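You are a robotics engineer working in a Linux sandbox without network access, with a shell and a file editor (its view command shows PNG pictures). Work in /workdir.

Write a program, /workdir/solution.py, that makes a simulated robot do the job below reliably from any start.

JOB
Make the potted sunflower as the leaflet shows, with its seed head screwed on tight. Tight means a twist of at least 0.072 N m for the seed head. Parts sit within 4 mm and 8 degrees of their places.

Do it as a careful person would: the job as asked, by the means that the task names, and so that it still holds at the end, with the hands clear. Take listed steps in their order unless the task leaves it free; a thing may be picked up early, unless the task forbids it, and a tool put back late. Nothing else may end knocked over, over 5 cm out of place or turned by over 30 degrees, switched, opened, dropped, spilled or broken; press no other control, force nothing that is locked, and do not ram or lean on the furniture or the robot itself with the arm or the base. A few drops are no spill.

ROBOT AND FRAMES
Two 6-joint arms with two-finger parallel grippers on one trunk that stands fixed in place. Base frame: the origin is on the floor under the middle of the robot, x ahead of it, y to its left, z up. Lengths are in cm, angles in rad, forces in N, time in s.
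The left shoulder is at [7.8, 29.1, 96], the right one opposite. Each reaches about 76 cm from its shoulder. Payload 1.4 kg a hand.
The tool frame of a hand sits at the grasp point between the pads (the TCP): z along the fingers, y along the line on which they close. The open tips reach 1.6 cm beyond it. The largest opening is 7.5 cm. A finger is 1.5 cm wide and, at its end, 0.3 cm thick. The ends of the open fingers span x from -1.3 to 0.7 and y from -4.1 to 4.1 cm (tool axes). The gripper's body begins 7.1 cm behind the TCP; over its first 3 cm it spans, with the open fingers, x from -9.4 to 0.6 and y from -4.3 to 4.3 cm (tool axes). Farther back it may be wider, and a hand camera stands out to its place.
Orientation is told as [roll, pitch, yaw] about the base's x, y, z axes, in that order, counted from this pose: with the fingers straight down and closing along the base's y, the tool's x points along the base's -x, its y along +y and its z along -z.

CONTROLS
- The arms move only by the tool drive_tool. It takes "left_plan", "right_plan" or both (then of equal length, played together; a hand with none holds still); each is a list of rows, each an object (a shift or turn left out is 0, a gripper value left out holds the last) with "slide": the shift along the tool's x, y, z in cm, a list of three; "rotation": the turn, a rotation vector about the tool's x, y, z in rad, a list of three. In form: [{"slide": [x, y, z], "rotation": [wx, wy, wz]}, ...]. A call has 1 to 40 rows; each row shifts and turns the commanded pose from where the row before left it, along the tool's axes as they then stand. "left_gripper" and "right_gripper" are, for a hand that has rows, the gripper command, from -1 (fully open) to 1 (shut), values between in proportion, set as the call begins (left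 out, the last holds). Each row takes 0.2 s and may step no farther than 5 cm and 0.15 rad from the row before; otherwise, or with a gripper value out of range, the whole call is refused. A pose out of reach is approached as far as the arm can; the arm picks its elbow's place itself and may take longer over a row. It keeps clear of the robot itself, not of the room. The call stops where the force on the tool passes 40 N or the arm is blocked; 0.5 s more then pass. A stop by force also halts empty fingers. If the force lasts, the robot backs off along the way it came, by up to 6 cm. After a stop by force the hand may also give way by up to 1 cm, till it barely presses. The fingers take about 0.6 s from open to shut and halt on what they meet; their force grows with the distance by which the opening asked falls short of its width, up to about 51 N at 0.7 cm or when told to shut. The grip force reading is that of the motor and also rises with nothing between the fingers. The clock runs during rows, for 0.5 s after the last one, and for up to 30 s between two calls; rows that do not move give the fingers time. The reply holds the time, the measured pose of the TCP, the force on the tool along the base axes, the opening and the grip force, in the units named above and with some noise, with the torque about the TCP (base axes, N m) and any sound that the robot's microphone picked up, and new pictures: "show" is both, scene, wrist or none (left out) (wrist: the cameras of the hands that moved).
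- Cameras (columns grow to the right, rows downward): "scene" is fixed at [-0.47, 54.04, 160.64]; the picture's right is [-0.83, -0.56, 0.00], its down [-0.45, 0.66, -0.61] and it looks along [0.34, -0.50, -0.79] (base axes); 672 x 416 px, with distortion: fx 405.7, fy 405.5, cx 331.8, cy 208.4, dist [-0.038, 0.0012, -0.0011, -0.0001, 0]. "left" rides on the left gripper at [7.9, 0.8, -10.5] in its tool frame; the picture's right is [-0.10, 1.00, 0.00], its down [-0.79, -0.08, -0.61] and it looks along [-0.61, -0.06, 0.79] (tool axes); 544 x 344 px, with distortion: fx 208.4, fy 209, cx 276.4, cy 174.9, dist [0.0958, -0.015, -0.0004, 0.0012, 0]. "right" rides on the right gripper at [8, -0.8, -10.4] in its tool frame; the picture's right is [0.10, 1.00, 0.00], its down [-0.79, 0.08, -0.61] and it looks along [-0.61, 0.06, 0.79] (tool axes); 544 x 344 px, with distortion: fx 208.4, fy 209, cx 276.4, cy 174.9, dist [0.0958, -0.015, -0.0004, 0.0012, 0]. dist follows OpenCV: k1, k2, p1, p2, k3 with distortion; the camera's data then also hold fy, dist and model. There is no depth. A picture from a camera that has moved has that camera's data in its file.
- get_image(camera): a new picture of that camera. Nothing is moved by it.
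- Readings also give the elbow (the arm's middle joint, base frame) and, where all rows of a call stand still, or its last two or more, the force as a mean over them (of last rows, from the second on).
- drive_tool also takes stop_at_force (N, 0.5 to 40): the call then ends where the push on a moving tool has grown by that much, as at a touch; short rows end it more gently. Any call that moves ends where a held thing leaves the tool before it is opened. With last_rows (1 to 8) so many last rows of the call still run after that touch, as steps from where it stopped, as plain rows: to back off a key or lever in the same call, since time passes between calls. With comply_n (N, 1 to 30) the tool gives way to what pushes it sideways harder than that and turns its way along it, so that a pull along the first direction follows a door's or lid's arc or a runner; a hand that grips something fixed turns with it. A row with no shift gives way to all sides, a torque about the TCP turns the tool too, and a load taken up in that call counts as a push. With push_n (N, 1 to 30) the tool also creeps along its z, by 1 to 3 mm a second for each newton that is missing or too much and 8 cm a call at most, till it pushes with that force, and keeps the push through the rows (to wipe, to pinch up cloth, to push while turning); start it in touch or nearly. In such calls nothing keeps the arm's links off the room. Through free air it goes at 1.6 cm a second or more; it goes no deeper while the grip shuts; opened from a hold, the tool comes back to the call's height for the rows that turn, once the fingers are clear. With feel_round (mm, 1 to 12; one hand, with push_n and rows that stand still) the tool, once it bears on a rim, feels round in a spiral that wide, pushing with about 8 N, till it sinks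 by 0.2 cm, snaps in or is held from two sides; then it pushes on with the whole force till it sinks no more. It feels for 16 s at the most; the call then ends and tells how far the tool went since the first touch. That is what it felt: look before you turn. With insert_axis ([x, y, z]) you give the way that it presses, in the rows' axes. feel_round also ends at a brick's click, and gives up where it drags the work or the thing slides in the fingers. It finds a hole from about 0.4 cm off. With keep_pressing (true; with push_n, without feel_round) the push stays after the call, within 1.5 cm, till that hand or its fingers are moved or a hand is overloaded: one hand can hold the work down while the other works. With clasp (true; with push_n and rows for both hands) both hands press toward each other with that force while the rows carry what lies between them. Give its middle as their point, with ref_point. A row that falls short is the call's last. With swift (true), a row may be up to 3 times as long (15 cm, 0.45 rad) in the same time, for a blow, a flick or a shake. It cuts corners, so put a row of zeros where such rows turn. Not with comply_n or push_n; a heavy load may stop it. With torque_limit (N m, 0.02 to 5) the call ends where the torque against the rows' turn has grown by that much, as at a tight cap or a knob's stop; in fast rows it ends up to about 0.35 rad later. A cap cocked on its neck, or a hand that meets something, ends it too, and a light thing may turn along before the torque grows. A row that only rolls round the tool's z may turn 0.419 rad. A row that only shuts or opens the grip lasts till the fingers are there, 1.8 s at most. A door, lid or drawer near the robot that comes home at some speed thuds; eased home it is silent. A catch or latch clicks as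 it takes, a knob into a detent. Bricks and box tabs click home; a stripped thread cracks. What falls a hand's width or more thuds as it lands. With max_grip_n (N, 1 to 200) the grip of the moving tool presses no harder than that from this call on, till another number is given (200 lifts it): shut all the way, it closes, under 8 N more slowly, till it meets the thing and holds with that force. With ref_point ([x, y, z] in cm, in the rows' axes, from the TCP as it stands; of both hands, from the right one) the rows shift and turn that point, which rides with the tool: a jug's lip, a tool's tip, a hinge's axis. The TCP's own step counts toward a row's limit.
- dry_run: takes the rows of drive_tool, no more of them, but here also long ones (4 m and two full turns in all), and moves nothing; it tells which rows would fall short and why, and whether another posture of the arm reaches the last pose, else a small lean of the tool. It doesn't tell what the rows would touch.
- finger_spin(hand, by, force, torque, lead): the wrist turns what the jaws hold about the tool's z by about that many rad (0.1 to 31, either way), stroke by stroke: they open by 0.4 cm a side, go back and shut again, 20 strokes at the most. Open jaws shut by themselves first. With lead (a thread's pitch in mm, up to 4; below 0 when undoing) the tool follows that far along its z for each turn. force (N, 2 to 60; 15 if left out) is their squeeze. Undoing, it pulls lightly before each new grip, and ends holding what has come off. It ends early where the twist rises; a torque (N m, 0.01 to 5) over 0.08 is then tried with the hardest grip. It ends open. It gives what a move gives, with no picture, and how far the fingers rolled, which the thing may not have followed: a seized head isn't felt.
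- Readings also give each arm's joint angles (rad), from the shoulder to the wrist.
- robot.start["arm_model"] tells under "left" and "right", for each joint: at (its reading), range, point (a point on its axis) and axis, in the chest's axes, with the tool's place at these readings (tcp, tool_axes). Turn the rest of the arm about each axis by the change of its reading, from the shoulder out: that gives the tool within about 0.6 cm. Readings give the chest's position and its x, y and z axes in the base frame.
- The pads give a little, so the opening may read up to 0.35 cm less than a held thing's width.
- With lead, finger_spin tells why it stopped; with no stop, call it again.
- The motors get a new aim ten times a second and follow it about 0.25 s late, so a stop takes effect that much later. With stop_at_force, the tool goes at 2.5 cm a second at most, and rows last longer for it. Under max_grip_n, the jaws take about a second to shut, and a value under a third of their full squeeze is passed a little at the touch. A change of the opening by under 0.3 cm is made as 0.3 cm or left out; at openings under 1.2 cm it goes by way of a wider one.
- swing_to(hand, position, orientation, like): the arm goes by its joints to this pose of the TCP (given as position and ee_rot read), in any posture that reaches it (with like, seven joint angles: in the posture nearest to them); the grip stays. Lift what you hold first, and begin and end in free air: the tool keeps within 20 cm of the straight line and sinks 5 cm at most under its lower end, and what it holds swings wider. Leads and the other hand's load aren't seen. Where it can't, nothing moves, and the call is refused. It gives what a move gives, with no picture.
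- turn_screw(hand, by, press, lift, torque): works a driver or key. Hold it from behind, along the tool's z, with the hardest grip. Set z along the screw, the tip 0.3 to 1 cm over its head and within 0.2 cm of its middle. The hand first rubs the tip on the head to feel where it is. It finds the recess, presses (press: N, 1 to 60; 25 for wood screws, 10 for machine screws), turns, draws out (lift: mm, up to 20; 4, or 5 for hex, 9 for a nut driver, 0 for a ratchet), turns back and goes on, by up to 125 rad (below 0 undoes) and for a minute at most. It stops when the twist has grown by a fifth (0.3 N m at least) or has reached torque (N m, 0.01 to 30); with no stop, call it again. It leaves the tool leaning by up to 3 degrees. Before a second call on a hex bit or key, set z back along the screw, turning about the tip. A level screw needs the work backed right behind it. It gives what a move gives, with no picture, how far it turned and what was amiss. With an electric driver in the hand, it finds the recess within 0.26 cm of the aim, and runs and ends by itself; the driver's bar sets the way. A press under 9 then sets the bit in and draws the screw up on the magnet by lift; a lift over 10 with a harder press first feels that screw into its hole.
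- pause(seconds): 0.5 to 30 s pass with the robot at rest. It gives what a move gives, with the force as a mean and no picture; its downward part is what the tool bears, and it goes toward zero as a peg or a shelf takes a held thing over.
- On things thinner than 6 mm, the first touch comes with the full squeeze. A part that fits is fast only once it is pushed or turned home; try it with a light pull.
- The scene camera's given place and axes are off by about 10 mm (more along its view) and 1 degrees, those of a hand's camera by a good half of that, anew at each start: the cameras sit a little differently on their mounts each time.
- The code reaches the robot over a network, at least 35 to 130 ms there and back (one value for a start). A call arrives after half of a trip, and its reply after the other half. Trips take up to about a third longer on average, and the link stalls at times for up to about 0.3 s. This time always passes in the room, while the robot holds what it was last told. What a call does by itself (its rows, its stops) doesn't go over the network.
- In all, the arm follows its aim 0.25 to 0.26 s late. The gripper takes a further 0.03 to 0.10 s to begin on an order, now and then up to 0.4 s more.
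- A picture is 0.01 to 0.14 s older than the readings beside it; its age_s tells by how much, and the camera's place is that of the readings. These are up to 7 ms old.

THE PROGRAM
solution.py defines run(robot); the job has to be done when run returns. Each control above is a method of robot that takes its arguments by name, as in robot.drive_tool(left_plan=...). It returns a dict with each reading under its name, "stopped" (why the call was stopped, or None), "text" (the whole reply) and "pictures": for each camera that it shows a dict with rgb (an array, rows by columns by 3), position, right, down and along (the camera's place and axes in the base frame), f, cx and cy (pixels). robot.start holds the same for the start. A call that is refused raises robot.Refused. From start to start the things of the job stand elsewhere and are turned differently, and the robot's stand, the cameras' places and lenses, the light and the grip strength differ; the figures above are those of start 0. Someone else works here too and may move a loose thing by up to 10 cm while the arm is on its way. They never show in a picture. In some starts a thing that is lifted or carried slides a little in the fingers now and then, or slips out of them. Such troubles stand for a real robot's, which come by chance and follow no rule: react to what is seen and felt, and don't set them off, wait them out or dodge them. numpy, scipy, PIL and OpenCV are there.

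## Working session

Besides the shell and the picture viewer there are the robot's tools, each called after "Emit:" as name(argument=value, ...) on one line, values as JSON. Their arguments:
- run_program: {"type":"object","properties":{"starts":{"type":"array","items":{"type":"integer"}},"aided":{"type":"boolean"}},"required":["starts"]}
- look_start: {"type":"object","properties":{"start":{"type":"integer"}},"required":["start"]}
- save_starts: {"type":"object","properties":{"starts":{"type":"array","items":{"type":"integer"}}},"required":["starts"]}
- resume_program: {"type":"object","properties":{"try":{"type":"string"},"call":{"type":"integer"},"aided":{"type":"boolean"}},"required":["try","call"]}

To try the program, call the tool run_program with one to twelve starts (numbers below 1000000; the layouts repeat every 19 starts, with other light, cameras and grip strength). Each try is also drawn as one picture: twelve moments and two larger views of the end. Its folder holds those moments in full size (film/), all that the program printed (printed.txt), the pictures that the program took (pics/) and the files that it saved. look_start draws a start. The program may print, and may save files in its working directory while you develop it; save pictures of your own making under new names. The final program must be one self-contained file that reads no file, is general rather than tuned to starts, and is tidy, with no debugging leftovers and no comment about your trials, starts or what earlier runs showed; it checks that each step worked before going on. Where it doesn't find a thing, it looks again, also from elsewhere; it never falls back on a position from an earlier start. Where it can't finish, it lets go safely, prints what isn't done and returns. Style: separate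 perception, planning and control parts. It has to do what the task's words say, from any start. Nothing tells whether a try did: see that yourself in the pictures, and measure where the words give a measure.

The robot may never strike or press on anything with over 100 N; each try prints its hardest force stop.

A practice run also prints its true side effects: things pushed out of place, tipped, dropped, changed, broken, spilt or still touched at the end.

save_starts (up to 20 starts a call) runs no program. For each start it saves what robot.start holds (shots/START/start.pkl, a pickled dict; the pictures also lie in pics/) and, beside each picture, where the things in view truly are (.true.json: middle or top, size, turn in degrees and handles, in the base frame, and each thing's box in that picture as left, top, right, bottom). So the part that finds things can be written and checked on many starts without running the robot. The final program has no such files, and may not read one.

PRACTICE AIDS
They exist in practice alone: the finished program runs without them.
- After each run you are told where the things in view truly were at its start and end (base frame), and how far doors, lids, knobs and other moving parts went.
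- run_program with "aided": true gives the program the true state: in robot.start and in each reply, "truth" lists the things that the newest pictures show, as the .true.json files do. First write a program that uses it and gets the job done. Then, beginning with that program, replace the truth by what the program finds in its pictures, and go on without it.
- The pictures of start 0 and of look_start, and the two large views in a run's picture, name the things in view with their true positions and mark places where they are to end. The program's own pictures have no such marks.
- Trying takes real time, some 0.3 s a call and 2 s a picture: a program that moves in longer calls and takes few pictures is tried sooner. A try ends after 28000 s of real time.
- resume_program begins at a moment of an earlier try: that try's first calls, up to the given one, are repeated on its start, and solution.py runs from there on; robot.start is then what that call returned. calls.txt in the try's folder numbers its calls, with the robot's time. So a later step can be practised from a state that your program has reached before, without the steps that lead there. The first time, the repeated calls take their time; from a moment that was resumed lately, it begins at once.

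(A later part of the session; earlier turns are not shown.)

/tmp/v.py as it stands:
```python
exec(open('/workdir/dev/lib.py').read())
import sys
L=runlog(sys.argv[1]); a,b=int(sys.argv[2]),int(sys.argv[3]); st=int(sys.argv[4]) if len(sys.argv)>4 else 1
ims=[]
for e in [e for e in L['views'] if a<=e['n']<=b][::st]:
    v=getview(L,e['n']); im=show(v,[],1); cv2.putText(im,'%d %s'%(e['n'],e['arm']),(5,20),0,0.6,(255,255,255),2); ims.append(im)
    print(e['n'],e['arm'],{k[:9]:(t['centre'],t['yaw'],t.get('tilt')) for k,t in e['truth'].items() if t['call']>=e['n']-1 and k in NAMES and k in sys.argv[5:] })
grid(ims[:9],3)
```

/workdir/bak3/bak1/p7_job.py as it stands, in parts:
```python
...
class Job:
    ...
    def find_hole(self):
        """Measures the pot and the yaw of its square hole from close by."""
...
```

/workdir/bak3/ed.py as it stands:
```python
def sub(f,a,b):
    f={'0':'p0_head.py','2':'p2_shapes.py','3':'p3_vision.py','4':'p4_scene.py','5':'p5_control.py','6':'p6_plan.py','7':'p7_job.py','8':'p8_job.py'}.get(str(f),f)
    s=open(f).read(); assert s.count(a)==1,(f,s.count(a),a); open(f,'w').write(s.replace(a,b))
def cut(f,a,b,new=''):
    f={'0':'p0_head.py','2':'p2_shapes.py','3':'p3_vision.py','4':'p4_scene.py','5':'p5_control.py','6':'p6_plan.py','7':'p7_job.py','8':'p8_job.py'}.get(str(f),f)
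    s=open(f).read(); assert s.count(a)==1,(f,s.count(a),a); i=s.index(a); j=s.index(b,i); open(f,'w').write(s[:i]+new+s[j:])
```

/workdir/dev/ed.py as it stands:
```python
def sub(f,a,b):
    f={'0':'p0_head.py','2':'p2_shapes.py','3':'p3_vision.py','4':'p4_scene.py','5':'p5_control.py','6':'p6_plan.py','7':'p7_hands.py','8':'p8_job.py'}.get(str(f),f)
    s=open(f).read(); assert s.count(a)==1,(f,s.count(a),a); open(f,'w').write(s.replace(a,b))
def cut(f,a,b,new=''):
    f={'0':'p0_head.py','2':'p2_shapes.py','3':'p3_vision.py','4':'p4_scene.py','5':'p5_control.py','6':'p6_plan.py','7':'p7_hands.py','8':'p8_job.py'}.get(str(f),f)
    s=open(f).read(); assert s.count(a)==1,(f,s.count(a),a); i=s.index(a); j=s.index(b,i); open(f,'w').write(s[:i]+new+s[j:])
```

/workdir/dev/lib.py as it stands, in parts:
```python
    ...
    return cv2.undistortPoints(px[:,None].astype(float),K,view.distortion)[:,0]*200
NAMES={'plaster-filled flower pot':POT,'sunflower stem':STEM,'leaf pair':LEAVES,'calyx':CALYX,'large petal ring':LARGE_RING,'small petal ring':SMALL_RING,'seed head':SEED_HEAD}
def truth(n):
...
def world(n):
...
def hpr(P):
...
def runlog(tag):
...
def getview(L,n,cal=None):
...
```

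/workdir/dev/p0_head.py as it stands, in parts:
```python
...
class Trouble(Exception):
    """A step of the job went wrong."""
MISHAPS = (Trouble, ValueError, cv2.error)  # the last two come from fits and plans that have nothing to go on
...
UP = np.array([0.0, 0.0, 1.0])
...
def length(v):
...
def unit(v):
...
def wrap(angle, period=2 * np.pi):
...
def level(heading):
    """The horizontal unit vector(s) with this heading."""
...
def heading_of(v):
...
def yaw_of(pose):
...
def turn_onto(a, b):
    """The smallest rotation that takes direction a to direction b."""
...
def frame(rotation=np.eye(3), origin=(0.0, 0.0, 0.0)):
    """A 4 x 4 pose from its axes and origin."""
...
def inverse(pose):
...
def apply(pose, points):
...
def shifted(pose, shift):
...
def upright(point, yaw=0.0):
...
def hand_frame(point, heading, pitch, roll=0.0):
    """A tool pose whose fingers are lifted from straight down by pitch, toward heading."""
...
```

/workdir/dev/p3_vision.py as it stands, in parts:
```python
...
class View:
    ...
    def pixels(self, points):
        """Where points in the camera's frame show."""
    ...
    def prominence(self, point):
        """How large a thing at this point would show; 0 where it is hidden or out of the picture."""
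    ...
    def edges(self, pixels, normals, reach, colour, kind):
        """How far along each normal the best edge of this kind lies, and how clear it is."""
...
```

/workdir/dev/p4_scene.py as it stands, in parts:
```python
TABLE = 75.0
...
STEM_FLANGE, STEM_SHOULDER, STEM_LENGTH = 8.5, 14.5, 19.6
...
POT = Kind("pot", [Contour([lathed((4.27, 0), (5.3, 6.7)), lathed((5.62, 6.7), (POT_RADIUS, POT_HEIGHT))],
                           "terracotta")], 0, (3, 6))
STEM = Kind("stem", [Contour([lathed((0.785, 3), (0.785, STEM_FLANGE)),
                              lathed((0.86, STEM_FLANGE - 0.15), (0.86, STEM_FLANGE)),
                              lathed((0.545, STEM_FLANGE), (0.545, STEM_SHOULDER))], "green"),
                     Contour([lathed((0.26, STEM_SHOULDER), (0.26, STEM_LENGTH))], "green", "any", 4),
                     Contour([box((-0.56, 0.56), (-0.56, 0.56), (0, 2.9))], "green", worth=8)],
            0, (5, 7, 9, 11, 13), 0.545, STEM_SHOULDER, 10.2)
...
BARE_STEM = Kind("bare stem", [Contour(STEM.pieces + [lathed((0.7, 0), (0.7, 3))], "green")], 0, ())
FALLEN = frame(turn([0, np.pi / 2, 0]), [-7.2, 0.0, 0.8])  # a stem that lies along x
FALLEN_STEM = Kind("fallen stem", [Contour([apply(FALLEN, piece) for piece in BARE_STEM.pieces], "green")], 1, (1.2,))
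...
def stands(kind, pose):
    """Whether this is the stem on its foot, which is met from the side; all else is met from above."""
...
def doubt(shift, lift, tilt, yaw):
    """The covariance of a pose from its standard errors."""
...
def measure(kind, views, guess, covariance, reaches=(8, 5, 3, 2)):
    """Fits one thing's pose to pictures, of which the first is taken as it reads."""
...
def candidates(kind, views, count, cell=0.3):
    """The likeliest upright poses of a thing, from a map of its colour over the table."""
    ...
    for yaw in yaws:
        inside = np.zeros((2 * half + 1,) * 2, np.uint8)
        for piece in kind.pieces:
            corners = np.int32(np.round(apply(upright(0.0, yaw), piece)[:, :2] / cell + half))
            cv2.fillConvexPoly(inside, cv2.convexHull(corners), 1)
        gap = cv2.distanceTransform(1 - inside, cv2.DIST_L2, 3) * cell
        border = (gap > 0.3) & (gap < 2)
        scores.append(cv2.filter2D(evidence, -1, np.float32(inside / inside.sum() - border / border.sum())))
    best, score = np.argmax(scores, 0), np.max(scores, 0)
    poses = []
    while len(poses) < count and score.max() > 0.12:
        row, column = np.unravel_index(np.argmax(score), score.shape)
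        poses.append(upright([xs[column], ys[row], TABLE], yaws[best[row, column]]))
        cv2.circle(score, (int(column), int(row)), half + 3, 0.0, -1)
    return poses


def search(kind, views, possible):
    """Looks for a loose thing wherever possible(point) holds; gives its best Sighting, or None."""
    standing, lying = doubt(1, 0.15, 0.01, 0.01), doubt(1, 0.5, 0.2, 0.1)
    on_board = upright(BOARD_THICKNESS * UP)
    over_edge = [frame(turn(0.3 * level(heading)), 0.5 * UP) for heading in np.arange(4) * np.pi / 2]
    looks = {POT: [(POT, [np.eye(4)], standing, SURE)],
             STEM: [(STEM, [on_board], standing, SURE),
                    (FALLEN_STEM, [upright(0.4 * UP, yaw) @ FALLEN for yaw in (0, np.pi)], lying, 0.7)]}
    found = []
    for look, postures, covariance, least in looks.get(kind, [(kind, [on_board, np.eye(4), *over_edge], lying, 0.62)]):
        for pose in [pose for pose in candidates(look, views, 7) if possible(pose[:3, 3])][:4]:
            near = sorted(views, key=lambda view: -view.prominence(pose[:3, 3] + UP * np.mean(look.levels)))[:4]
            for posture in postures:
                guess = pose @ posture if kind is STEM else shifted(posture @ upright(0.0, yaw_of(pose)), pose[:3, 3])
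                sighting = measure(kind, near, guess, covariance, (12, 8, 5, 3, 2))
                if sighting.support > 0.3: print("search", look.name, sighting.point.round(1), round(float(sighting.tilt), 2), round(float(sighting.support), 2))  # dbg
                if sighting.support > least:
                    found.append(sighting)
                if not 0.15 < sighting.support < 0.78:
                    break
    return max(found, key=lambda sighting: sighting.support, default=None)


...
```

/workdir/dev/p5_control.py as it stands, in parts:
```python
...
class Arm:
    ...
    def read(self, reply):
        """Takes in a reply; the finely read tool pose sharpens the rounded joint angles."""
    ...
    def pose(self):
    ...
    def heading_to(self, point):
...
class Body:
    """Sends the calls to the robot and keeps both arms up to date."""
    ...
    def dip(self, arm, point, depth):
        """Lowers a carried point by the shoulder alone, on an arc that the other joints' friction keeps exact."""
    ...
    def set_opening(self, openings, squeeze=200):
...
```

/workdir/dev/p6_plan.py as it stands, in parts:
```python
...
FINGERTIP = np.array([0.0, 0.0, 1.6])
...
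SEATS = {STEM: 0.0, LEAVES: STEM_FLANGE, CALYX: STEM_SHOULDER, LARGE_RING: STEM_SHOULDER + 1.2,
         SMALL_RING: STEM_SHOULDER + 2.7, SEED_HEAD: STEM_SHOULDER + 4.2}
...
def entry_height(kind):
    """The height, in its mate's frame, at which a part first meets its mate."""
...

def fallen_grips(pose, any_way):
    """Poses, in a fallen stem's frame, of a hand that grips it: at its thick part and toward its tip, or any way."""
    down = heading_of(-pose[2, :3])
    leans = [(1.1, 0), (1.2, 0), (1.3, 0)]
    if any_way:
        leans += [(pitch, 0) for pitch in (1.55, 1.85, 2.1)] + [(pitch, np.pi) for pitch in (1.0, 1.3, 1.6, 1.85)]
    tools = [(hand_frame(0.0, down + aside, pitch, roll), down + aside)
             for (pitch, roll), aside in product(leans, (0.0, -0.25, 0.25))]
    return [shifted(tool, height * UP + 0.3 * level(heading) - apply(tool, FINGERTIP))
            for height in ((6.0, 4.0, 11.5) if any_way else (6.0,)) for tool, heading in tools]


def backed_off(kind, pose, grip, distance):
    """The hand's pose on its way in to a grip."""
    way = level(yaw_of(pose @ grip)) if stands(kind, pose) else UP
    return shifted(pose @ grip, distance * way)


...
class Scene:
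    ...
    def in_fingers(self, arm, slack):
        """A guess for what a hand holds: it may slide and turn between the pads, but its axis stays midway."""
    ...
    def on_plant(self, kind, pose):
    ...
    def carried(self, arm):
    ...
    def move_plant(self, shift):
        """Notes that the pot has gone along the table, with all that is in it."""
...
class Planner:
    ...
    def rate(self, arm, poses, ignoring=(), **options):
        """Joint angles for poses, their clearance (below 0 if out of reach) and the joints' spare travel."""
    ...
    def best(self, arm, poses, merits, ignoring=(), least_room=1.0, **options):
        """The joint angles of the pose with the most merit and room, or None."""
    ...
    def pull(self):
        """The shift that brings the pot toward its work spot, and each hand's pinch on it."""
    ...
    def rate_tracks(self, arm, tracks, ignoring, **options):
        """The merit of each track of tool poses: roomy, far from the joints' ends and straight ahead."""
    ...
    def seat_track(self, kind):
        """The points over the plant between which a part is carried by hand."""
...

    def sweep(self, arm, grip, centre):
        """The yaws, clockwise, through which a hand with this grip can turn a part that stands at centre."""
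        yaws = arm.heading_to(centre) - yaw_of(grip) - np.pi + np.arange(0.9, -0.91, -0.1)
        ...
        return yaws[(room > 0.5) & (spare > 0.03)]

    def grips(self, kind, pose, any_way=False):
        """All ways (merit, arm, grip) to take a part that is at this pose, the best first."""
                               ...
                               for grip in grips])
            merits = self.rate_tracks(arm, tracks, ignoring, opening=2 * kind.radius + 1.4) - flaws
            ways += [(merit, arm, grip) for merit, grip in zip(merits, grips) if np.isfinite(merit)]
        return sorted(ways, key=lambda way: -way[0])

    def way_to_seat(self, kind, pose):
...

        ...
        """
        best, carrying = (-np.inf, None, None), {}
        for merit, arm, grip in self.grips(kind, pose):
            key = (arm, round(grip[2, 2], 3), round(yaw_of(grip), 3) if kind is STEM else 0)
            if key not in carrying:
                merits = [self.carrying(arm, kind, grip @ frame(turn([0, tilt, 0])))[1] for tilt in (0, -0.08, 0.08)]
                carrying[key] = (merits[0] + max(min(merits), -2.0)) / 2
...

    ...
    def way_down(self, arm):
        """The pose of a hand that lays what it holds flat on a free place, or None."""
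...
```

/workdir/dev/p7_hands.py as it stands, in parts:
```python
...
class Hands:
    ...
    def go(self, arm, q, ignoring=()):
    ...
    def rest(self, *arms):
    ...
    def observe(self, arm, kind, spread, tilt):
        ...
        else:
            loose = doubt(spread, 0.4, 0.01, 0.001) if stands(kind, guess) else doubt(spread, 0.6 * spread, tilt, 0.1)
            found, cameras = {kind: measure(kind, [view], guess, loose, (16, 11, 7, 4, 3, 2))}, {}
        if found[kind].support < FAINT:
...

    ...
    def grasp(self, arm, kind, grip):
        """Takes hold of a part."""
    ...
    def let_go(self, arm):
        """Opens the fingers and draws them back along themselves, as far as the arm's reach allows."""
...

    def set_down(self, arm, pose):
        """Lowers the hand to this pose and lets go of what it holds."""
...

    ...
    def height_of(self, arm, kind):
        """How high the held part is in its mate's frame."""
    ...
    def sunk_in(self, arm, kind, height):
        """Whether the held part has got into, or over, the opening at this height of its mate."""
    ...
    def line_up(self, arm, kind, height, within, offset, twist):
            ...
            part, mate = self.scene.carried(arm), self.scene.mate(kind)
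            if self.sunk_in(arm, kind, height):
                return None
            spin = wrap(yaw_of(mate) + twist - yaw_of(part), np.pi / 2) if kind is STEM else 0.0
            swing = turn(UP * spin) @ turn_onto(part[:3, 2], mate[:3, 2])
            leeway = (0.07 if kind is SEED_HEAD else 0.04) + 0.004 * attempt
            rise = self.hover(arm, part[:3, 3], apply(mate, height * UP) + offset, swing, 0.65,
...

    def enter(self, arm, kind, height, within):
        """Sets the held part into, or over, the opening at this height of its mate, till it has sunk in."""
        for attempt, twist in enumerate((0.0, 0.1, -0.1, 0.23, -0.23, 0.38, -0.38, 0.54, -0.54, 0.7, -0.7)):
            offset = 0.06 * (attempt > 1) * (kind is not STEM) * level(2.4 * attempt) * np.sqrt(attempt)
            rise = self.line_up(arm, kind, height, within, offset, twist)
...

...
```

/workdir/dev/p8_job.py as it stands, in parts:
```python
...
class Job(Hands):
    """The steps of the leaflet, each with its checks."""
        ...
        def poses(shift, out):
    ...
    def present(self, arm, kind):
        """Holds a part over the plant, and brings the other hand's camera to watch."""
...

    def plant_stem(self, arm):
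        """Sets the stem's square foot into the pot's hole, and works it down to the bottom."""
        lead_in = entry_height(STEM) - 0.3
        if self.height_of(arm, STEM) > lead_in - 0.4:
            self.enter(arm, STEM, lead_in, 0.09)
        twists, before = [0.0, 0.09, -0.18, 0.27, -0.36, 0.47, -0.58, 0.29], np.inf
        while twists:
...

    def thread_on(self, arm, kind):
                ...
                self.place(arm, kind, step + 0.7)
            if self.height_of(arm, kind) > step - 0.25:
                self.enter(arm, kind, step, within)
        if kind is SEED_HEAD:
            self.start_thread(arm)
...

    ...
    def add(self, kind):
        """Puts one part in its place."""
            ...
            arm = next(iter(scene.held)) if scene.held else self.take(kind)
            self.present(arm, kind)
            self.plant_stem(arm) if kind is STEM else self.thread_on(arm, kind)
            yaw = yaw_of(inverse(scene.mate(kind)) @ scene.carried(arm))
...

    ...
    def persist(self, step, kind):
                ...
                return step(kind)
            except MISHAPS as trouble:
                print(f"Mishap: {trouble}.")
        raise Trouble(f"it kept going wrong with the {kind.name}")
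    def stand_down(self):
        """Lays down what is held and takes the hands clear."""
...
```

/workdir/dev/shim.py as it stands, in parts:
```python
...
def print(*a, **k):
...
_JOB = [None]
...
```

View /workdir/v/a.png

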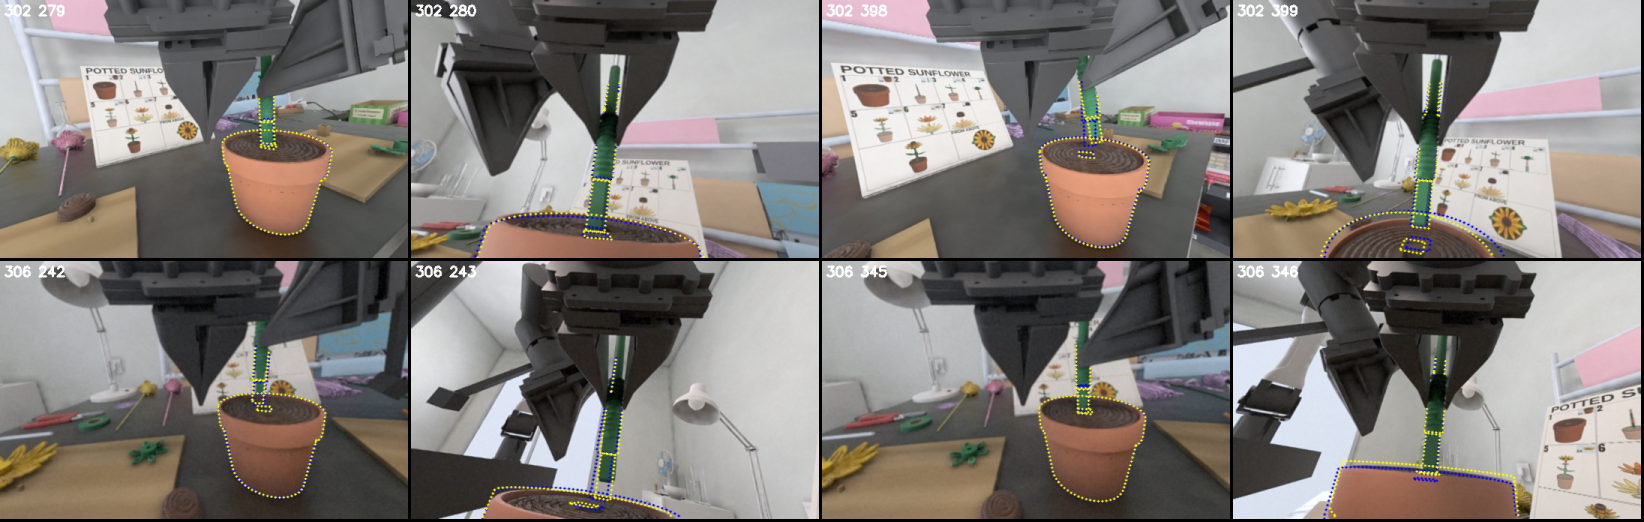

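```bash
cd /workdir/dev; cat > /tmp/w.py <<'E'
exec(open('/workdir/dev/lib.py').read())
import sys
def foot_width(view, pose):
    placement = inverse(view.camera) @ measure(BARE_STEM, [view], pose, doubt(0.5, 0.5, 0.05, 0.001), (16, 11, 7, 4, 3, 2)).pose
    heading = heading_of(inverse(placement)[:3, 3])
    out=[]
    for r,hs in ((0.68,np.linspace(0.4, 2.2, 10)),(0.785,np.linspace(3.3,4.5,10))):
        axis, side = np.outer(hs, UP), r * level(heading + np.pi / 2)
        near, far = (view.pixels(apply(placement, axis + way * side)) for way in (1, -1))
        (a,ca),(b,cb)=[view.edges(edge, way * unit(near - far), 5, "green", "outline") for edge, way in ((near, 1), (far, -1))]
        out+=[2*r * (1 + np.median((a+b) / length(near - far))), np.mean(ca*cb)]
    return heading,*out,length(near-far).mean()
R=[]
for tag in ['044_start302','044_start306']+[os.path.basename(d) for d in sorted(glob.glob('/workdir/runs/042*')+glob.glob('/workdir/runs/039*'))]:
    L=runlog(tag); k=0
    for e in L['views']:
        h=e['held'].get(e['arm']); t=e['truth'].get('sunflower stem')
        if h and h[0]=='STEM' and t and t['call']>=e['n']-1 and t.get('tilt',0)<6 and t['centre'][2]>93.4:
            k+=1
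            if k%4!=1 or (k>5 and tag[:3]=='042') or k>30: continue
            v=getview(L,e['n']); P=v.arm.pose@h[1]
            hd,w,c,w2,c2,px=foot_width(v,P)
            th=abs(wrap(hd+yaw_of(P)-np.radians(t['yaw']),np.pi/2))
            R.append((th,w,1.12*(np.cos(th)+np.sin(th)),c,w2,c2,px,inverse(h[1])[2,3]))
R=np.array(R); R=R[np.argsort(R[:,0])]; print(len(R)); print(R[::2].round(2))
E
python3 /tmp/w.py
```

```text
49
[[ 0.12  1.17  1.25  0.86  1.55  1.   26.69  6.47]
 [ 0.14  1.12  1.27  0.    1.58  0.96 26.65  6.39]
 [ 0.15  1.13  1.27  0.7   1.56  0.8  25.37  6.48]
 [ 0.15  1.21  1.28  1.    1.63  1.   23.26 11.66]
 [ 0.22  1.07  1.34  1.    1.53  1.   23.26  6.34]
 [ 0.24  1.1   1.35  0.    1.55  1.   25.03  5.92]
 [ 0.25  1.08  1.36  1.    1.54  1.   23.1   6.38]
 [ 0.29  1.34  1.39  1.    1.64  1.   22.87  6.57]
 [ 0.3   1.33  1.4   1.    1.68  1.   21.65  6.01]
 [ 0.3   1.34  1.4   1.    1.67  1.   21.92  6.  ]
 [ 0.31  1.35  1.41  0.99  1.65  1.   22.37  6.24]
 [ 0.32  1.35  1.42  1.    1.66  1.   24.31  6.19]
 [ 0.33  1.38  1.42  1.    1.62  1.   22.78  6.66]
 [ 0.35  1.37  1.44  1.    1.62  0.93 25.01  6.39]
 [ 0.36  1.37  1.44  1.    1.59  1.   25.69  6.75]
 [ 0.36  1.36  1.45  1.    1.57  0.94 25.68  6.78]
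 [ 0.37  1.36  1.45  1.    1.62  1.   25.74  6.77]
 [ 0.43  1.37  1.48  0.8   1.63  1.   24.8  11.94]
 [ 0.51  1.4   1.52  0.8   1.61  1.   24.91 11.91]
 [ 0.69  1.42  1.58  1.    1.63  1.   23.3  11.55]
 [ 0.75  1.42  1.58  1.    1.55  1.   25.02  6.65]
 [ 0.75  1.4   1.58  1.    1.54  1.   25.02  6.56]
 [ 0.76  1.4   1.58  1.    1.57  1.   25.07  6.58]
 [ 0.76  1.28  1.58  0.5   1.61  1.   25.79 11.66]
 [ 0.77  1.4   1.58  0.6   1.59  0.6  25.86 11.58]]
```

```bash
cd /workdir/dev; python3 - <<'E'
import sys
sys.path.insert(0,'/workdir/dev')
from ed import *
sub(6,'''    def sweep(self, arm, grip, centre):''','''    def offering(self, arm):
        """Joint angles at which a hand holds the stem upright over the pot, toward the other arm."""
        point, grip = self.seat_track(STEM)[0] + UP, inverse(self.scene.held[arm][1])
        swivels = np.linspace(-0.2, 0.6, 9)
        yaws = arm.heading_to(point) - arm.side * swivels - heading_of(grip[:3, 2])
        return self.best(arm, np.array([upright(point, yaw) @ grip for yaw in yaws]), -np.abs(swivels - 0.3))

    def sweep(self, arm, grip, centre):''')
E
sed -n 40,80p lib.py; cat replay.py | head -30
```

```text
NAMES={'plaster-filled flower pot':POT,'sunflower stem':STEM,'leaf pair':LEAVES,'calyx':CALYX,'large petal ring':LARGE_RING,'small petal ring':SMALL_RING,'seed head':SEED_HEAD}
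def truth(n):
    T={}
    for f in glob.glob(f'{_d}/../shots/{n%19}/pics/*.true.json'):
        for t in json.load(open(f))['things']: T[t['name']]=t
    return T
class FakeRobot:
    def __init__(s,n): s.start=pickle.load(open(f'{_d}/../shots/{n}/start.pkl','rb'))
def world(n):
    b=Body(FakeRobot(n)); sc=Scene(); T=truth(n)
    for name,k in NAMES.items():
        t=T[name]; sc.seen[k]=Sighting(upright([*t['centre'][:2],max(t['foot_top_z'][0],t['centre'][2]-t['size'][2]/2)],np.radians(t['yaw'])),np.eye(6))
    sc.boards=[upright([*T[k]['centre'][:2],75],np.radians(T[k]['yaw'])) for k in ('petal board','stem board')]
    sc.keep_off_leaflet()
    for a in b.arms: a.opening=0
    pl=Planner(b,sc)
    for a in b.arms: a.q=pl.home[a]
    return b,sc,pl
def hpr(P):
    z=P[:3,2]; h=heading_of(z); p=np.arccos(-z[2]); R=hand_frame(0.,h,p)[:3,:3].T@P[:3,:3]; return np.round([h,p,np.arctan2(R[1,0],R[0,0])],2)
def runlog(tag):
    run=sorted(glob.glob(f'{_d}/../runs/{tag}*'),key=len)[0]; L=pickle.load(open(run+'/log.pkl','rb')); L['dir']=run; return L
_S0=None
def arms_of(cal,start):
    A={}
    for n,c in cal.items():
        a=Arm(start,n); a.__dict__.update({k:np.copy(x) if isinstance(x,np.ndarray) else x for k,x in c.items()}); A[n]=a
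    return A
def startof(L):
    if 'start' in L: return L['start']
    n=L['dir'].split('start')[-1]
    for r in sorted(glob.glob(f'{_d}/../runs/*_start{n}/log.pkl'))[::-1]:
        M=pickle.load(open(r,'rb'))
        if isinstance(M,dict) and 'start' in M: L['start']=M['start']; return M['start']
def getview(L,n,cal=None):
    e=[v for v in L['views'] if v['n']==n][0]; A=arms_of(e['arms'],startof(L))
    if cal:
        for k,a in A.items(): a.offsets,a.mount,a.grip,a.stand=cal[k]['offsets'],cal[k]['mount'],cal[k]['grip'],cal[k].get('stand',np.eye(4))
    a=A[e['arm']]; o=A['left' if e['arm']=='right' else 'right']
    F=sorted([f for f in glob.glob(L['dir']+'/pics/*.png') if 'scene' not in f],key=lambda f:int(os.path.basename(f).split('_')[0]))
    f=F[len(F)-len(L['views'])+[v['n'] for v in L['views']].index(n)]; assert e['arm'] in f
"""replay(tag, upto, src=None): runs a try's own program offline on its logged replies; gives (globals, job, sent)"""
import pickle,glob,os,cv2,numpy as np
class Stop(BaseException): pass
def replay(tag,upto,src=None):
    run=sorted(glob.glob(f'/workdir/runs/{tag}*'),key=len)[0]; L=pickle.load(open(run+'/log.pkl','rb'))
    F=sorted([f for f in glob.glob(run+'/pics/*.png') if 'scene' not in f],key=lambda f:int(os.path.basename(f).split('_')[0]))
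    F=dict(zip([v['n'] for v in L['views']],F[len(F)-len(L['views']):])); V={v['n']:v for v in L['views']}; sent={}
    class R:
        start=L['start']; n=0
        class Refused(Exception): pass
        def call(s,name,k):
            c=L['calls'][s.n]; s.n+=1; sent[s.n]=k
            assert c['name']==name,(s.n,name,c['name'])
            if s.n>upto: raise Stop
            r=dict(c['reply'])
            if name=='get_image': r['pictures']={k['camera']:dict(V[s.n]['pic'],rgb=cv2.imread(F[s.n])[...,::-1])}
            return r
        def drive_tool(s,**k): return s.call('drive_tool',k)
        def get_image(s,**k): return s.call('get_image',k)
    G={'__name__':'sol'}; import sys,types; m=types.ModuleType('sol'); sys.modules['sol']=m; G=m.__dict__
    exec(compile(open(src or run+'/solution.py').read(),'solution.py','exec'),G); G['_dump']=lambda job:b''
    os.chdir('/tmp')
    for hook in HOOKS: hook(G)
    try: G['run'](R())
    except Stop: pass
    return G,G['_JOB'][0],sent
HOOKS=[]
```

```bash
cd /workdir/dev; cat > /tmp/h.py <<'E'
exec(open('/workdir/dev/lib.py').read())
for n in (0,2,5,8,11,14,17):
    b,sc,pl=world(n); sc.move_plant(pl.pull()[0]); del sc.seen[STEM]
    out=[]
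    for height,pitch in ((6,1.1),(6,1.3),(5,1.3),(4,1.3),(4,1.55),(4,1.85)):
        arm,other=b.right,b.left
        arm.q=pl.home[arm]; arm.opening=1.57; sc.seen.pop(STEM,None)
        tool=hand_frame(0.,0.,pitch); grip=shifted(tool,height*UP+0.3*level(0.)-apply(tool,FINGERTIP))
        sc.held[arm]=STEM,inverse(grip)
        q=pl.offering(arm)
        if q is None: out.append('none'); continue
        arm.q=q; sc.seen[STEM]=sc.in_fingers(arm,0.3); sc.held.clear()
        ways=[w for w in pl.grips(STEM,sc.seen[STEM].pose) if w[1] is other]
        if not ways: out.append('nogrip'); continue
        m,_,g=ways[0]; P=sc.seen[STEM].pose@g
        out.append('%.1f/%.1f/%.2f'%(m,pl.rate(other,P[None],[STEM],opening=2.5)[1][0],wrap(hpr(arm.pose)[0]-hpr(P)[0])))
    print(n,sc.seen[POT].point.round(),out)
E
python3 /tmp/h.py
```

```text
Traceback (most recent call last):
  File "/tmp/h.py", line 13, in <module>
    ways=[w for w in pl.grips(STEM,sc.seen[STEM].pose) if w[1] is other]
                     ~~~~~~~~^^^^^^^^^^^^^^^^^^^^^^^^^
  File "/workdir/dev/p6_plan.py", line 426, in grips
    ignoring = [kind] + self.scene.built * self.scene.on_plant(kind, pose)
                        ~~~~~~~~~~~~~~~~~^~~~~~~~~~~~~~~~~~~~~~~~~~~~~~~~~
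TypeError: can't multiply sequence by non-int of type 'numpy.bool'
```

```bash
cd /workdir/dev; python3 - <<'E'
import sys
sys.path.insert(0,'/workdir/dev')
from ed import *
sub(6,"ignoring = [kind] + self.scene.built * self.scene.on_plant(kind, pose)","ignoring = [kind, *self.scene.built] if self.scene.on_plant(kind, pose) else [kind]")
E
python3 /tmp/h.py
```

```text
0 [39.  2. 75.] ['nogrip', 'nogrip', '-0.4/0.4/2.77', '1.0/0.6/2.17', '2.3/1.9/1.77', 'none']
2 [34. -6. 75.] ['nogrip', 'nogrip', '0.5/0.5/2.81', '1.1/1.1/2.81', 'none', 'none']
5 [39. -2. 75.] ['nogrip', 'nogrip', '-0.5/0.4/2.77', '1.0/0.7/2.17', '2.4/2.2/2.57', 'none']
8 [34. -6. 75.] ['nogrip', 'nogrip', '0.5/0.5/2.82', '1.1/1.1/2.82', 'none', 'none']
11 [34. -8. 75.] ['nogrip', 'nogrip', '0.6/0.4/2.70', '1.2/1.2/2.90', 'none', 'none']
14 [45.  0. 75.] ['nogrip', 'nogrip', 'nogrip', '0.8/0.7/2.22', '2.3/2.0/1.62', 'none']
17 [42.  0. 75.] ['nogrip', 'nogrip', 'nogrip', '0.9/0.7/2.30', '2.4/1.9/1.70', 'none']
```

```bash
cd /workdir/dev; python3 - <<'E'
import sys
sys.path.insert(0,'/workdir/dev')
from ed import *
cut(6,'def fallen_grips(pose, any_way):','def backed_off(','''def fallen_grips(pose, any_way):
    """Poses, in a fallen stem's frame, of a hand that grips it: so that it can be passed on, or any way."""
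    down = heading_of(-pose[2, :3])
    leans = [(1.3, 0), (1.4, 0)]
    if any_way:
        leans += [(pitch, 0) for pitch in (1.1, 1.55, 1.85, 2.1)] + [(pitch, np.pi) for pitch in (1.0, 1.3, 1.6, 1.85)]
    tools = [(hand_frame(0.0, down + aside, pitch, roll), down + aside)
             for (pitch, roll), aside in product(leans, (0.0, -0.25, 0.25))]
    return [shifted(tool, height * UP + 0.3 * level(heading) - apply(tool, FINGERTIP))
            for height in ((4.0, 6.0, 11.5) if any_way else (4.0,)) for tool, heading in tools]


''')
sub(6,'''        best, carrying = (-np.inf, None, None), {}
        for merit, arm, grip in self.grips(kind, pose):
''','''        best, carrying = (-np.inf, None, None), {}
        for merit, arm, grip in self.grips(kind, pose):
            if kind is STEM and not stands(kind, pose):  # the other hand will carry it
                return merit + 3.0, arm, grip
''')
sub(7,'''            loose = doubt(spread, 0.4, 0.01, 0.001) if stands(kind, guess) else doubt(spread, 0.6 * spread, tilt, 0.1)
''','''            lean = 0.01 if guess[2, 3] < TABLE + 2 else 0.04  # of a stem in its holder, or in the other hand
            loose = doubt(spread, 0.4, lean, 0.001) if stands(kind, guess) else doubt(spread, 0.6 * spread, tilt, 0.1)
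''')
sub(7,'''    def set_down(self, arm, pose):''','''    def pass_on(self, arm):
        """Passes a stem that was picked up lying to the other hand, which takes it as from its holder."""
        scene, other = self.scene, self.body.other(arm)
        self.go(arm, self.planner.offering(arm))
        scene.seen[STEM], held = scene.in_fingers(arm, 0.3), scene.held.pop(arm)
        grips = [grip for _, taker, grip in self.planner.grips(STEM, scene.seen[STEM].pose) if taker is other]
        try:
            if not grips:
                raise Trouble("the other hand has no room to take the stem")
            self.grasp(other, STEM, grips[0])
        except MISHAPS:
            scene.held[arm] = held
            self.let_go(other)
            raise
        self.let_go(arm)
        self.rest(arm)
        return other

    def set_down(self, arm, pose):''')
sub(7,'''        """Sets the held part into, or over, the opening at this height of its mate, till it has sunk in."""
        for attempt, twist in enumerate((0.0, 0.1, -0.1, 0.23, -0.23, 0.38, -0.38, 0.54, -0.54, 0.7, -0.7)):
''','''        """Sets the held part into, or over, the opening at this height of its mate; tells whether it sank in."""
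        for attempt, twist in enumerate((0.0, 0.1, -0.1, 0.21, -0.21) if kind is STEM else [0.0] * 11):
''')
sub(7,'''            if self.sunk_in(arm, kind, height):
                return
            self.body.dip(arm, self.scene.carried(arm)[:3, 3], min(self.height_of(arm, kind) - height, 0) - 0.6)
        raise Trouble(f"the {kind.name} would not go in")
''','''            if self.sunk_in(arm, kind, height):
                return True
            self.body.dip(arm, self.scene.carried(arm)[:3, 3], min(self.height_of(arm, kind) - height, 0) - 0.6)
        return False
''')
sub(8,'''    def plant_stem(self, arm):
        """Sets the stem's square foot into the pot's hole, and works it down to the bottom."""
        lead_in = entry_height(STEM) - 0.3
        if self.height_of(arm, STEM) > lead_in - 0.4:
            self.enter(arm, STEM, lead_in, 0.09)
''','''    def find_hole(self, arm):
        """Sets the stem's square foot into the pot's hole; after a fall the foot may be turned any way in the hand."""
        lead_in = entry_height(STEM) - 0.3
        for _ in range(4):
            if self.height_of(arm, STEM) < lead_in - 0.4 or self.enter(arm, STEM, lead_in, 0.09):
                return
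            self.scene.held[arm] = STEM, self.scene.held[arm][1] @ upright(0.0, np.pi / 6)
            self.rest(self.body.other(arm))
            self.present(arm, STEM)
        raise Trouble("the stem would not go in")

    def plant_stem(self, arm):
        """Works the stem's foot into the pot's hole and down to the bottom."""
        self.find_hole(arm)
''')
sub(8,'''            if self.height_of(arm, kind) > step - 0.25:
                self.enter(arm, kind, step, within)
''','''            if self.height_of(arm, kind) > step - 0.25 and not self.enter(arm, kind, step, within):
                raise Trouble(f"the {kind.name} would not go on the stem")
''')
sub(8,'''            self.present(arm, kind)
            self.plant_stem(arm) if''','''            if kind is STEM and inverse(scene.held[arm][1])[2, 3] < STEM_FLANGE:
                arm = self.pass_on(arm)
            self.present(arm, kind)
            self.plant_stem(arm) if''')
E
sed -i 's/for height,pitch in .*/for height,pitch in ((3.6,1.3),(4,1.3),(4.5,1.3),(4,1.4),(4.5,1.4)):/; s/for n in (0,2,5,8,11,14,17):/for n in range(0,19,2):/' /tmp/h.py; cat >> /tmp/h.py <<'E'
    other.q=pl.rate(other,P[None],[STEM])[0][0]; arm.q=pl.home[arm]; sc.seen.pop(STEM); sc.held[other]=STEM,inverse(g); print('   way down',pl.way_down(other) is not None)
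E
python3 /tmp/h.py; python3 /tmp/v.py 044_start301 56 80 1 "sunflower stem" | head -3
```

```text
0 [39.  2. 75.] ['1.1/1.1/2.57', '1.0/0.6/2.17', '0.5/0.5/2.57', '1.6/1.2/1.77', '1.2/0.8/1.77']
   way down False
2 [34. -6. 75.] ['1.4/1.4/2.81', '1.1/1.1/2.81', '0.8/0.8/2.81', '1.8/1.8/3.01', '1.4/1.4/2.91']
   way down False
4 [38.  4. 75.] ['1.2/1.2/2.59', '1.0/0.7/2.19', '0.6/0.4/2.39', '1.5/1.2/1.79', '1.2/0.8/1.79']
   way down False
6 [48.  2. 75.] ['0.7/0.8/2.35', '0.7/0.6/2.15', '-1.0/0.5/2.55', '1.4/1.2/1.75', '1.0/0.8/1.75']
   way down False
8 [34. -6. 75.] ['1.4/1.4/2.82', '1.1/1.1/2.82', '0.8/0.8/2.82', '1.8/1.8/3.02', '1.4/1.4/2.92']
   way down False
10 [39. -3. 75.] ['1.1/1.1/2.55', '0.9/0.6/2.15', '0.5/0.5/2.55', '1.6/1.2/1.75', '1.2/0.8/1.75']
   way down False
12 [40.  1. 75.] ['1.1/1.1/2.55', '0.9/0.6/2.15', '0.5/0.5/2.55', '1.6/1.2/1.75', '1.2/0.8/1.75']
   way down False
14 [45.  0. 75.] ['0.9/0.9/2.42', '0.8/0.7/2.22', '0.4/0.4/2.42', '1.5/1.2/1.82', '1.2/0.8/1.62']
   way down False
16 [37. -4. 75.] ['1.2/1.2/2.63', '1.0/0.7/2.23', '0.6/0.4/2.43', '1.6/1.2/1.83', '1.2/0.8/1.63']
   way down False
18 [41. -0. 75.] ['1.1/1.1/2.52', '0.9/0.6/2.12', '0.5/0.5/2.52', '1.6/1.2/1.72', '1.2/0.8/1.72']
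   way down False
60 left {'sunflower': ([36.5, -35.0, 77.1], 90.0, 100)}
62 right {'sunflower': ([36.5, -35.0, 77.1], 90.0, 100)}
64 left {'sunflower': ([36.5, -35.0, 77.1], 90.0, 100)}
```

View /workdir/v/a.png

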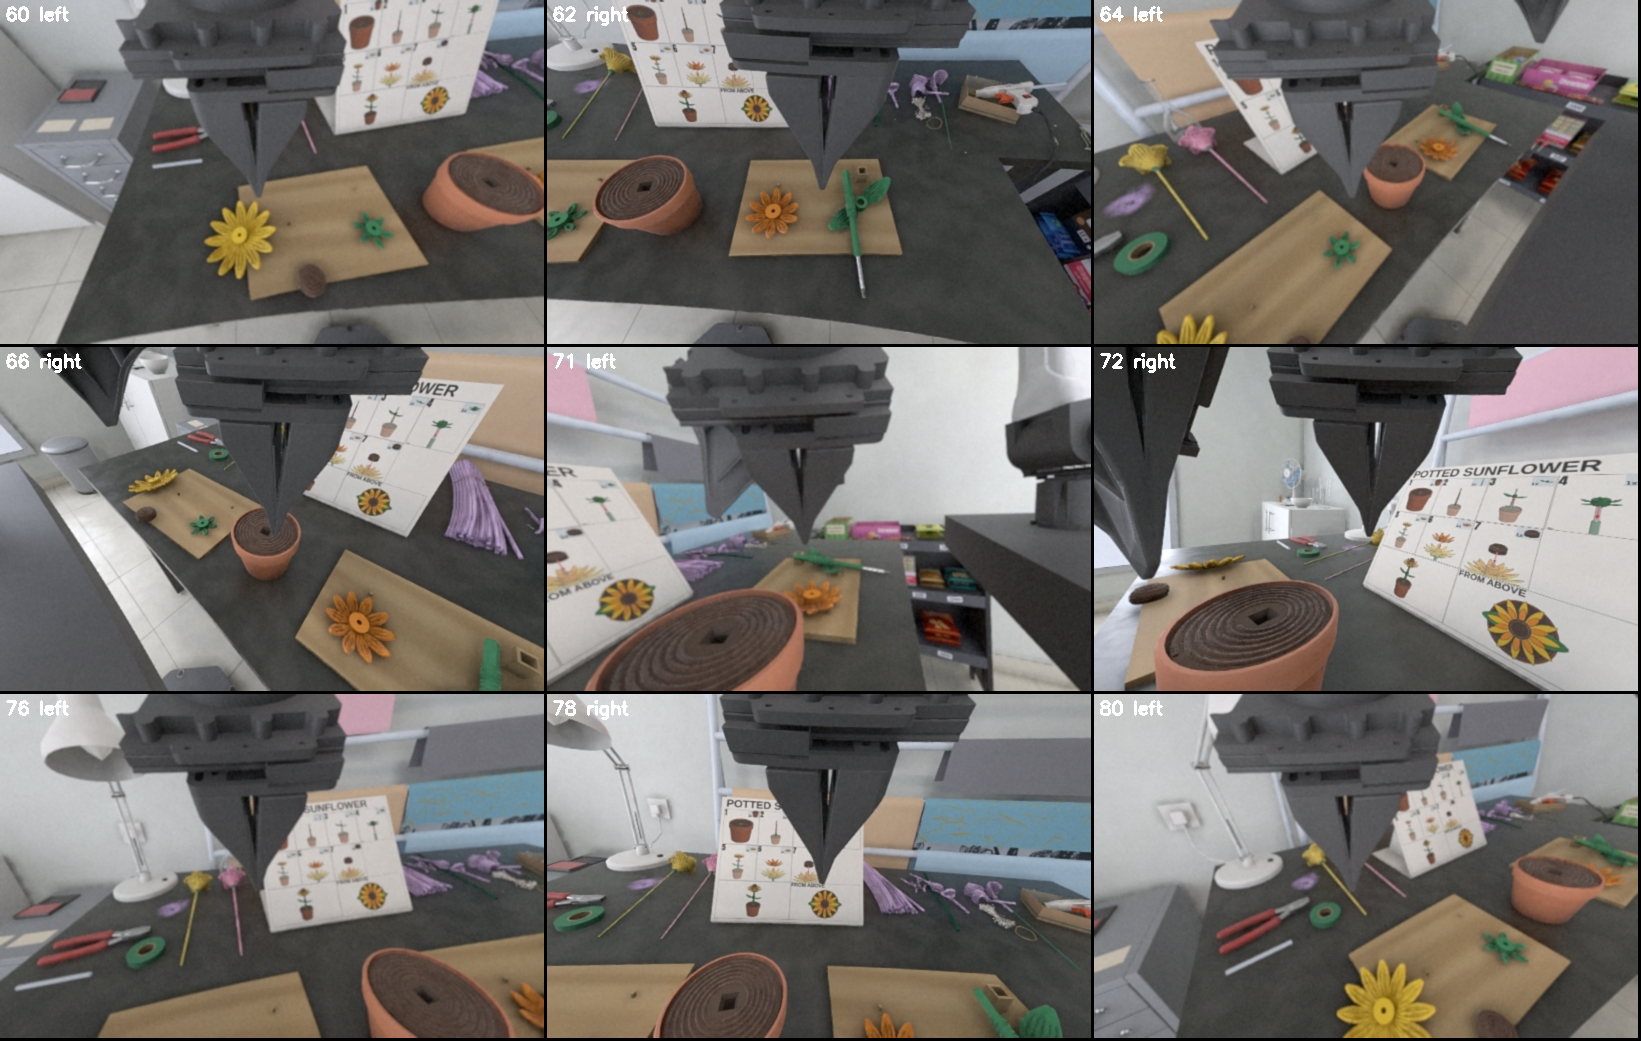

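```bash
cd /workdir/dev; cat > /tmp/s.py <<'E'
exec(open('/workdir/dev/lib.py').read())
L=runlog('044_start301'); V=[getview(L,n) for n in (60,62,64,66)]
e=[e for e in L['views'] if e['n']==62][0]; print(e['truth']['sunflower stem'])
V2=[getview(L,e['n']) for e in L['views'] if 56<e['n']<100 and e['n'] not in (71,72)]
for views in (V,V2):
    print(len(views))
    for pose in candidates(FALLEN_STEM,views,5):
        near = sorted(views, key=lambda view: -view.prominence(pose[:3, 3] + UP * 1.2))[:4]
        for yaw in (0,np.pi):
          for up in (0.4,1.4):
            s=measure(STEM,near,pose@upright(up*UP,yaw)@FALLEN,doubt(1,0.5,0.2,0.1),(12,8,5,3,2))
            if s.support>0.25: print(pose[:2,3].round(1),round(yaw_of(pose),2),yaw,up,apply(s.pose,9.8*UP).round(1),s.axis.round(2),round(s.support,2))
    P=frame(turn_onto(UP,unit([-.985,0,-.17])),[36.5,-35,77.1])@upright(-9.8*UP)
    near = sorted(views, key=lambda view: -view.prominence(P[:3, 3]))[:4]
    s=measure(STEM,near,P,doubt(1,0.5,0.2,0.1),(12,8,5,3,2)); print('true',apply(s.pose,9.8*UP).round(1),s.axis.round(2),s.support)
E
python3 /tmp/s.py; grep -h "^search fallen" ../runs/04[0-3]*/out.txt ../runs/044_start30[0347]/out.txt | awk '{print $NF}' | sort -r | uniq -c | head -8 | tr '\n' ';'
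```

```text
{'name': 'sunflower stem', 'centre': [36.5, -35.0, 77.1], 'size': [1.7, 1.7, 19.6], 'yaw': 90.0, 'tilt': 100, 'foot_top_z': [74.2, 80.0], 'call': 62}
4
[ 41.2 -37.4] -0.78 0 1.4 [ 42.8 -38.7  76.8] [ 0.71 -0.7  -0.03] 0.28
[ 41.2 -37.4] -0.78 3.141592653589793 1.4 [ 39.2 -35.   76.6] [-0.71  0.7  -0.01] 0.32
[ 69.1 -41.3] -0.01 0 0.4 [ 72.1 -41.4  76.4] [ 1.   -0.01  0.02] 0.39
[ 69.1 -41.3] -0.01 0 1.4 [ 71.6 -42.9  75.6] [ 0.98 -0.18 -0.08] 0.41
[ 69.1 -41.3] -0.01 3.141592653589793 0.4 [ 67.3 -41.6  76.1] [-1.    0.03 -0.06] 0.46
[ 69.1 -41.3] -0.01 3.141592653589793 1.4 [ 67.  -41.4  76.2] [-1.   -0.01 -0.08] 0.41
true [ 36.3 -35.2  77. ] [-0.98 -0.14 -0.14] 0.7585335541891571
16
[ 41.2 -37.1] -0.78 0 0.4 [ 42.6 -38.4  77.1] [ 0.75 -0.66 -0.02] 0.3
[ 41.2 -37.1] -0.78 0 1.4 [ 42.7 -38.3  77.1] [ 0.77 -0.64 -0.07] 0.31
[ 41.2 -37.1] -0.78 3.141592653589793 0.4 [ 38.5 -35.2  77.7] [-0.77  0.63  0.11] 0.28
[ 41.2 -37.1] -0.78 3.141592653589793 1.4 [ 38.7 -35.   77.6] [-0.74  0.67  0.07] 0.34
[ 69.1 -42.2] -0.12 0 0.4 [ 72.7 -42.8  75.4] [ 0.99 -0.14 -0.03] 0.47
[ 69.1 -42.2] -0.12 0 1.4 [ 72.4 -42.7  75.7] [ 0.99 -0.13 -0.03] 0.46
[ 69.1 -42.2] -0.12 3.141592653589793 0.4 [ 67.4 -42.2  75.5] [-0.99  0.11  0.01] 0.47
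[ 69.1 -42.2] -0.12 3.141592653589793 1.4 [ 67.8 -42.2  75.7] [-0.99  0.1  -0.07] 0.39
[ 31.  -36.2] -2.87 0 0.4 [ 30.3 -36.5  76.3] [-0.98 -0.2  -0.  ] 0.27
[ 31.  -36.2] -2.87 0 1.4 [ 30.4 -36.5  75.7] [-0.97 -0.2  -0.16] 0.33
[ 31.  -36.2] -2.87 3.141592653589793 0.4 [ 33.4 -35.6  76.7] [0.98 0.15 0.12] 0.3
[ 31.  -36.2] -2.87 3.141592653589793 1.4 [ 33.6 -35.6  76.9] [0.99 0.12 0.09] 0.28
true [ 36.2 -35.2  77. ] [-0.98 -0.15 -0.15] 0.7528866744521774
      1 0.53;     14 0.46;      2 0.45;      3 0.44;      9 0.43;     17 0.42;     16 0.41;     20 0.4;
```

```bash
cd /workdir/dev; python3 - <<'E'
import sys
sys.path.insert(0,'/workdir/dev')
from ed import *
cut(4,'    best, score = np.argmax(scores, 0), np.max(scores, 0)','def search(','''    scores, poses = np.array(scores), []
    while len(poses) < count and scores.max() > 0.12:
        best, row, column = np.unravel_index(np.argmax(scores), scores.shape)
        poses.append(upright([xs[column], ys[row], TABLE], yaws[best]))
        for yaw, score in zip(yaws, scores):  # a fallen stem may lie across the leaves, which have its colour
            if kind is not FALLEN_STEM or abs(wrap(yaw - yaws[best], np.pi)) < 0.3:
                cv2.circle(score, (int(column), int(row)), half + 3, 0.0, -1)
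    return poses


''')
sub(4,'''        for pose in [pose for pose in candidates(look, views, 7) if possible(pose[:3, 3])][:4]:
''','''        count = 10 if look is FALLEN_STEM else 4
        for pose in [pose for pose in candidates(look, views, 2 * count) if possible(pose[:3, 3])][:count]:
''')
E
cat > /tmp/s2.py <<'E'
exec(open('/workdir/dev/lib.py').read())
import builtins
for tag,a,b in (('044_start301',56,67),('044_start301',56,100),('044_start302',56,67),('044_start305',56,67),('044_start306',56,67),('044_start300',56,100),('044_start307',56,100),('044_start303',56,100)):
    L=runlog(tag); V=[getview(L,e['n']) for e in L['views'] if a<e['n']<b and e['n'] not in (71,72)]
    t=time.time(); print=lambda *a:None; s=search(STEM,V,lambda p:p[0]<68); print=builtins.print
    print(tag,len(V),s and (apply(s.pose,9.8*UP).round(1),s.axis.round(2),round(s.support,2)),round(time.time()-t,1))
E
python3 /tmp/s2.py
```

```text
044_start301 4 (array([ 36.6, -35.3,  76.8]), array([-0.99, -0.13, -0.09]), np.float64(0.73)) 1.1
044_start301 16 None 1.9
044_start302 4 (array([ 58.7, -21.5,  76.1]), array([ 0.98,  0.07, -0.17]), np.float64(0.8)) 1.1
044_start305 4 (array([ 60.2, -14. ,  76.2]), array([ 0.95,  0.29, -0.15]), np.float64(0.88)) 1.1
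044_start306 4 (array([ 42.2, -38.9,  77.2]), array([-0.96,  0.25,  0.15]), np.float64(0.74)) 1.0
044_start300 16 None 1.7
044_start307 16 None 1.8
044_start303 16 None 2.0
```

```bash
cd /workdir/dev; python3 - <<'E'
import sys
sys.path.insert(0,'/workdir/dev')
from ed import *
sub(6,'''            merits = self.rate_tracks(arm, tracks, ignoring, opening=2 * kind.radius + 1.4) - flaws
''','''            rate = partial(self.rate_tracks, arm, tracks, opening=2 * kind.radius + 1.4)
            merits = rate(ignoring) - flaws
            if any_way and not np.isfinite(merits).any():  # it may have fallen on other parts
                merits = rate([part for part in SEATS if part not in self.scene.built]) - flaws - 2.0
''')
sub(6,'''    leans = [(1.3, 0), (1.4, 0)]
    if any_way:
        leans += [(pitch, 0) for pitch in (1.1, 1.55, 1.85, 2.1)] + [(pitch, np.pi) for pitch in (1.0, 1.3, 1.6, 1.85)]''','''    leans = [(1.4, 0)]
    if any_way:
        leans += [(pitch, 0) for pitch in (1.1, 1.6, 1.85, 2.1)] + [(pitch, np.pi) for pitch in (1.0, 1.3, 1.6, 1.85)]''')
sub(8,'''        except MISHAPS as trouble:
            job.stand_down()''','''        except Exception as trouble:  # whatever went wrong, the hands must let go safely
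            job.stand_down()''')
E
cat > x_drop3.py <<'E'
_rng=[None]; _dropped=set()
_drive=Body.drive; _present=Job.present; _NOW=[None]
def _present2(self,arm,kind):
    if _rng[0] is None: _rng[0]=np.random.default_rng(int(1e4*abs(self.body.robot.start['right_position'][1]+self.body.robot.start['left_position'][0]))+_SEED)
    if kind not in _dropped:
        _dropped.add(kind)
        if _rng[0].random()<_PD.get(kind,0.0): _NOW[0]=(arm,kind,int(_rng[0].integers(1,5)))
    return _present(self,arm,kind)
Job.present=_present2
def _drive2(self,paths,free=True,**options):
    if _NOW[0] and _NOW[0][0] in paths:
        arm,kind,k=_NOW[0]; _NOW[0]=None; path=paths[arm]
        _drive(self,{arm:path[:k]})
        print('  ! TEST DROP',kind.name,self.robot.n,k,_JOB[0].scene.carried(arm)[:3,3])
        w=arm.held_width; arm.held_width=None
        _drive(self,{arm:path[k:k+7]},**{arm.name+'_gripper':1-2*(arm.opening+1.0)/7.5})
        self.set_opening({arm:0.0},25); arm.held_width=w
        return _drive(self,{arm:path[k+7:k+8]})
    return _drive(self,paths,free,**options)
Body.drive=_drive2
_persist_stock=Job.take_stock; _LOST=[0]
def _stock2(self,kind):
    try: return _persist_stock(self,kind)
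    except Trouble as t:
        _LOST[0]+='nowhere' in str(t)
        if _LOST[0]>=2: raise RuntimeError('lost')
        raise
Job.take_stock=_stock2
_SEED=1; _PD={STEM:1.0}
E
python3 build.py stop=2 extra=x_drop3.py
```

```text
2286 lines
```

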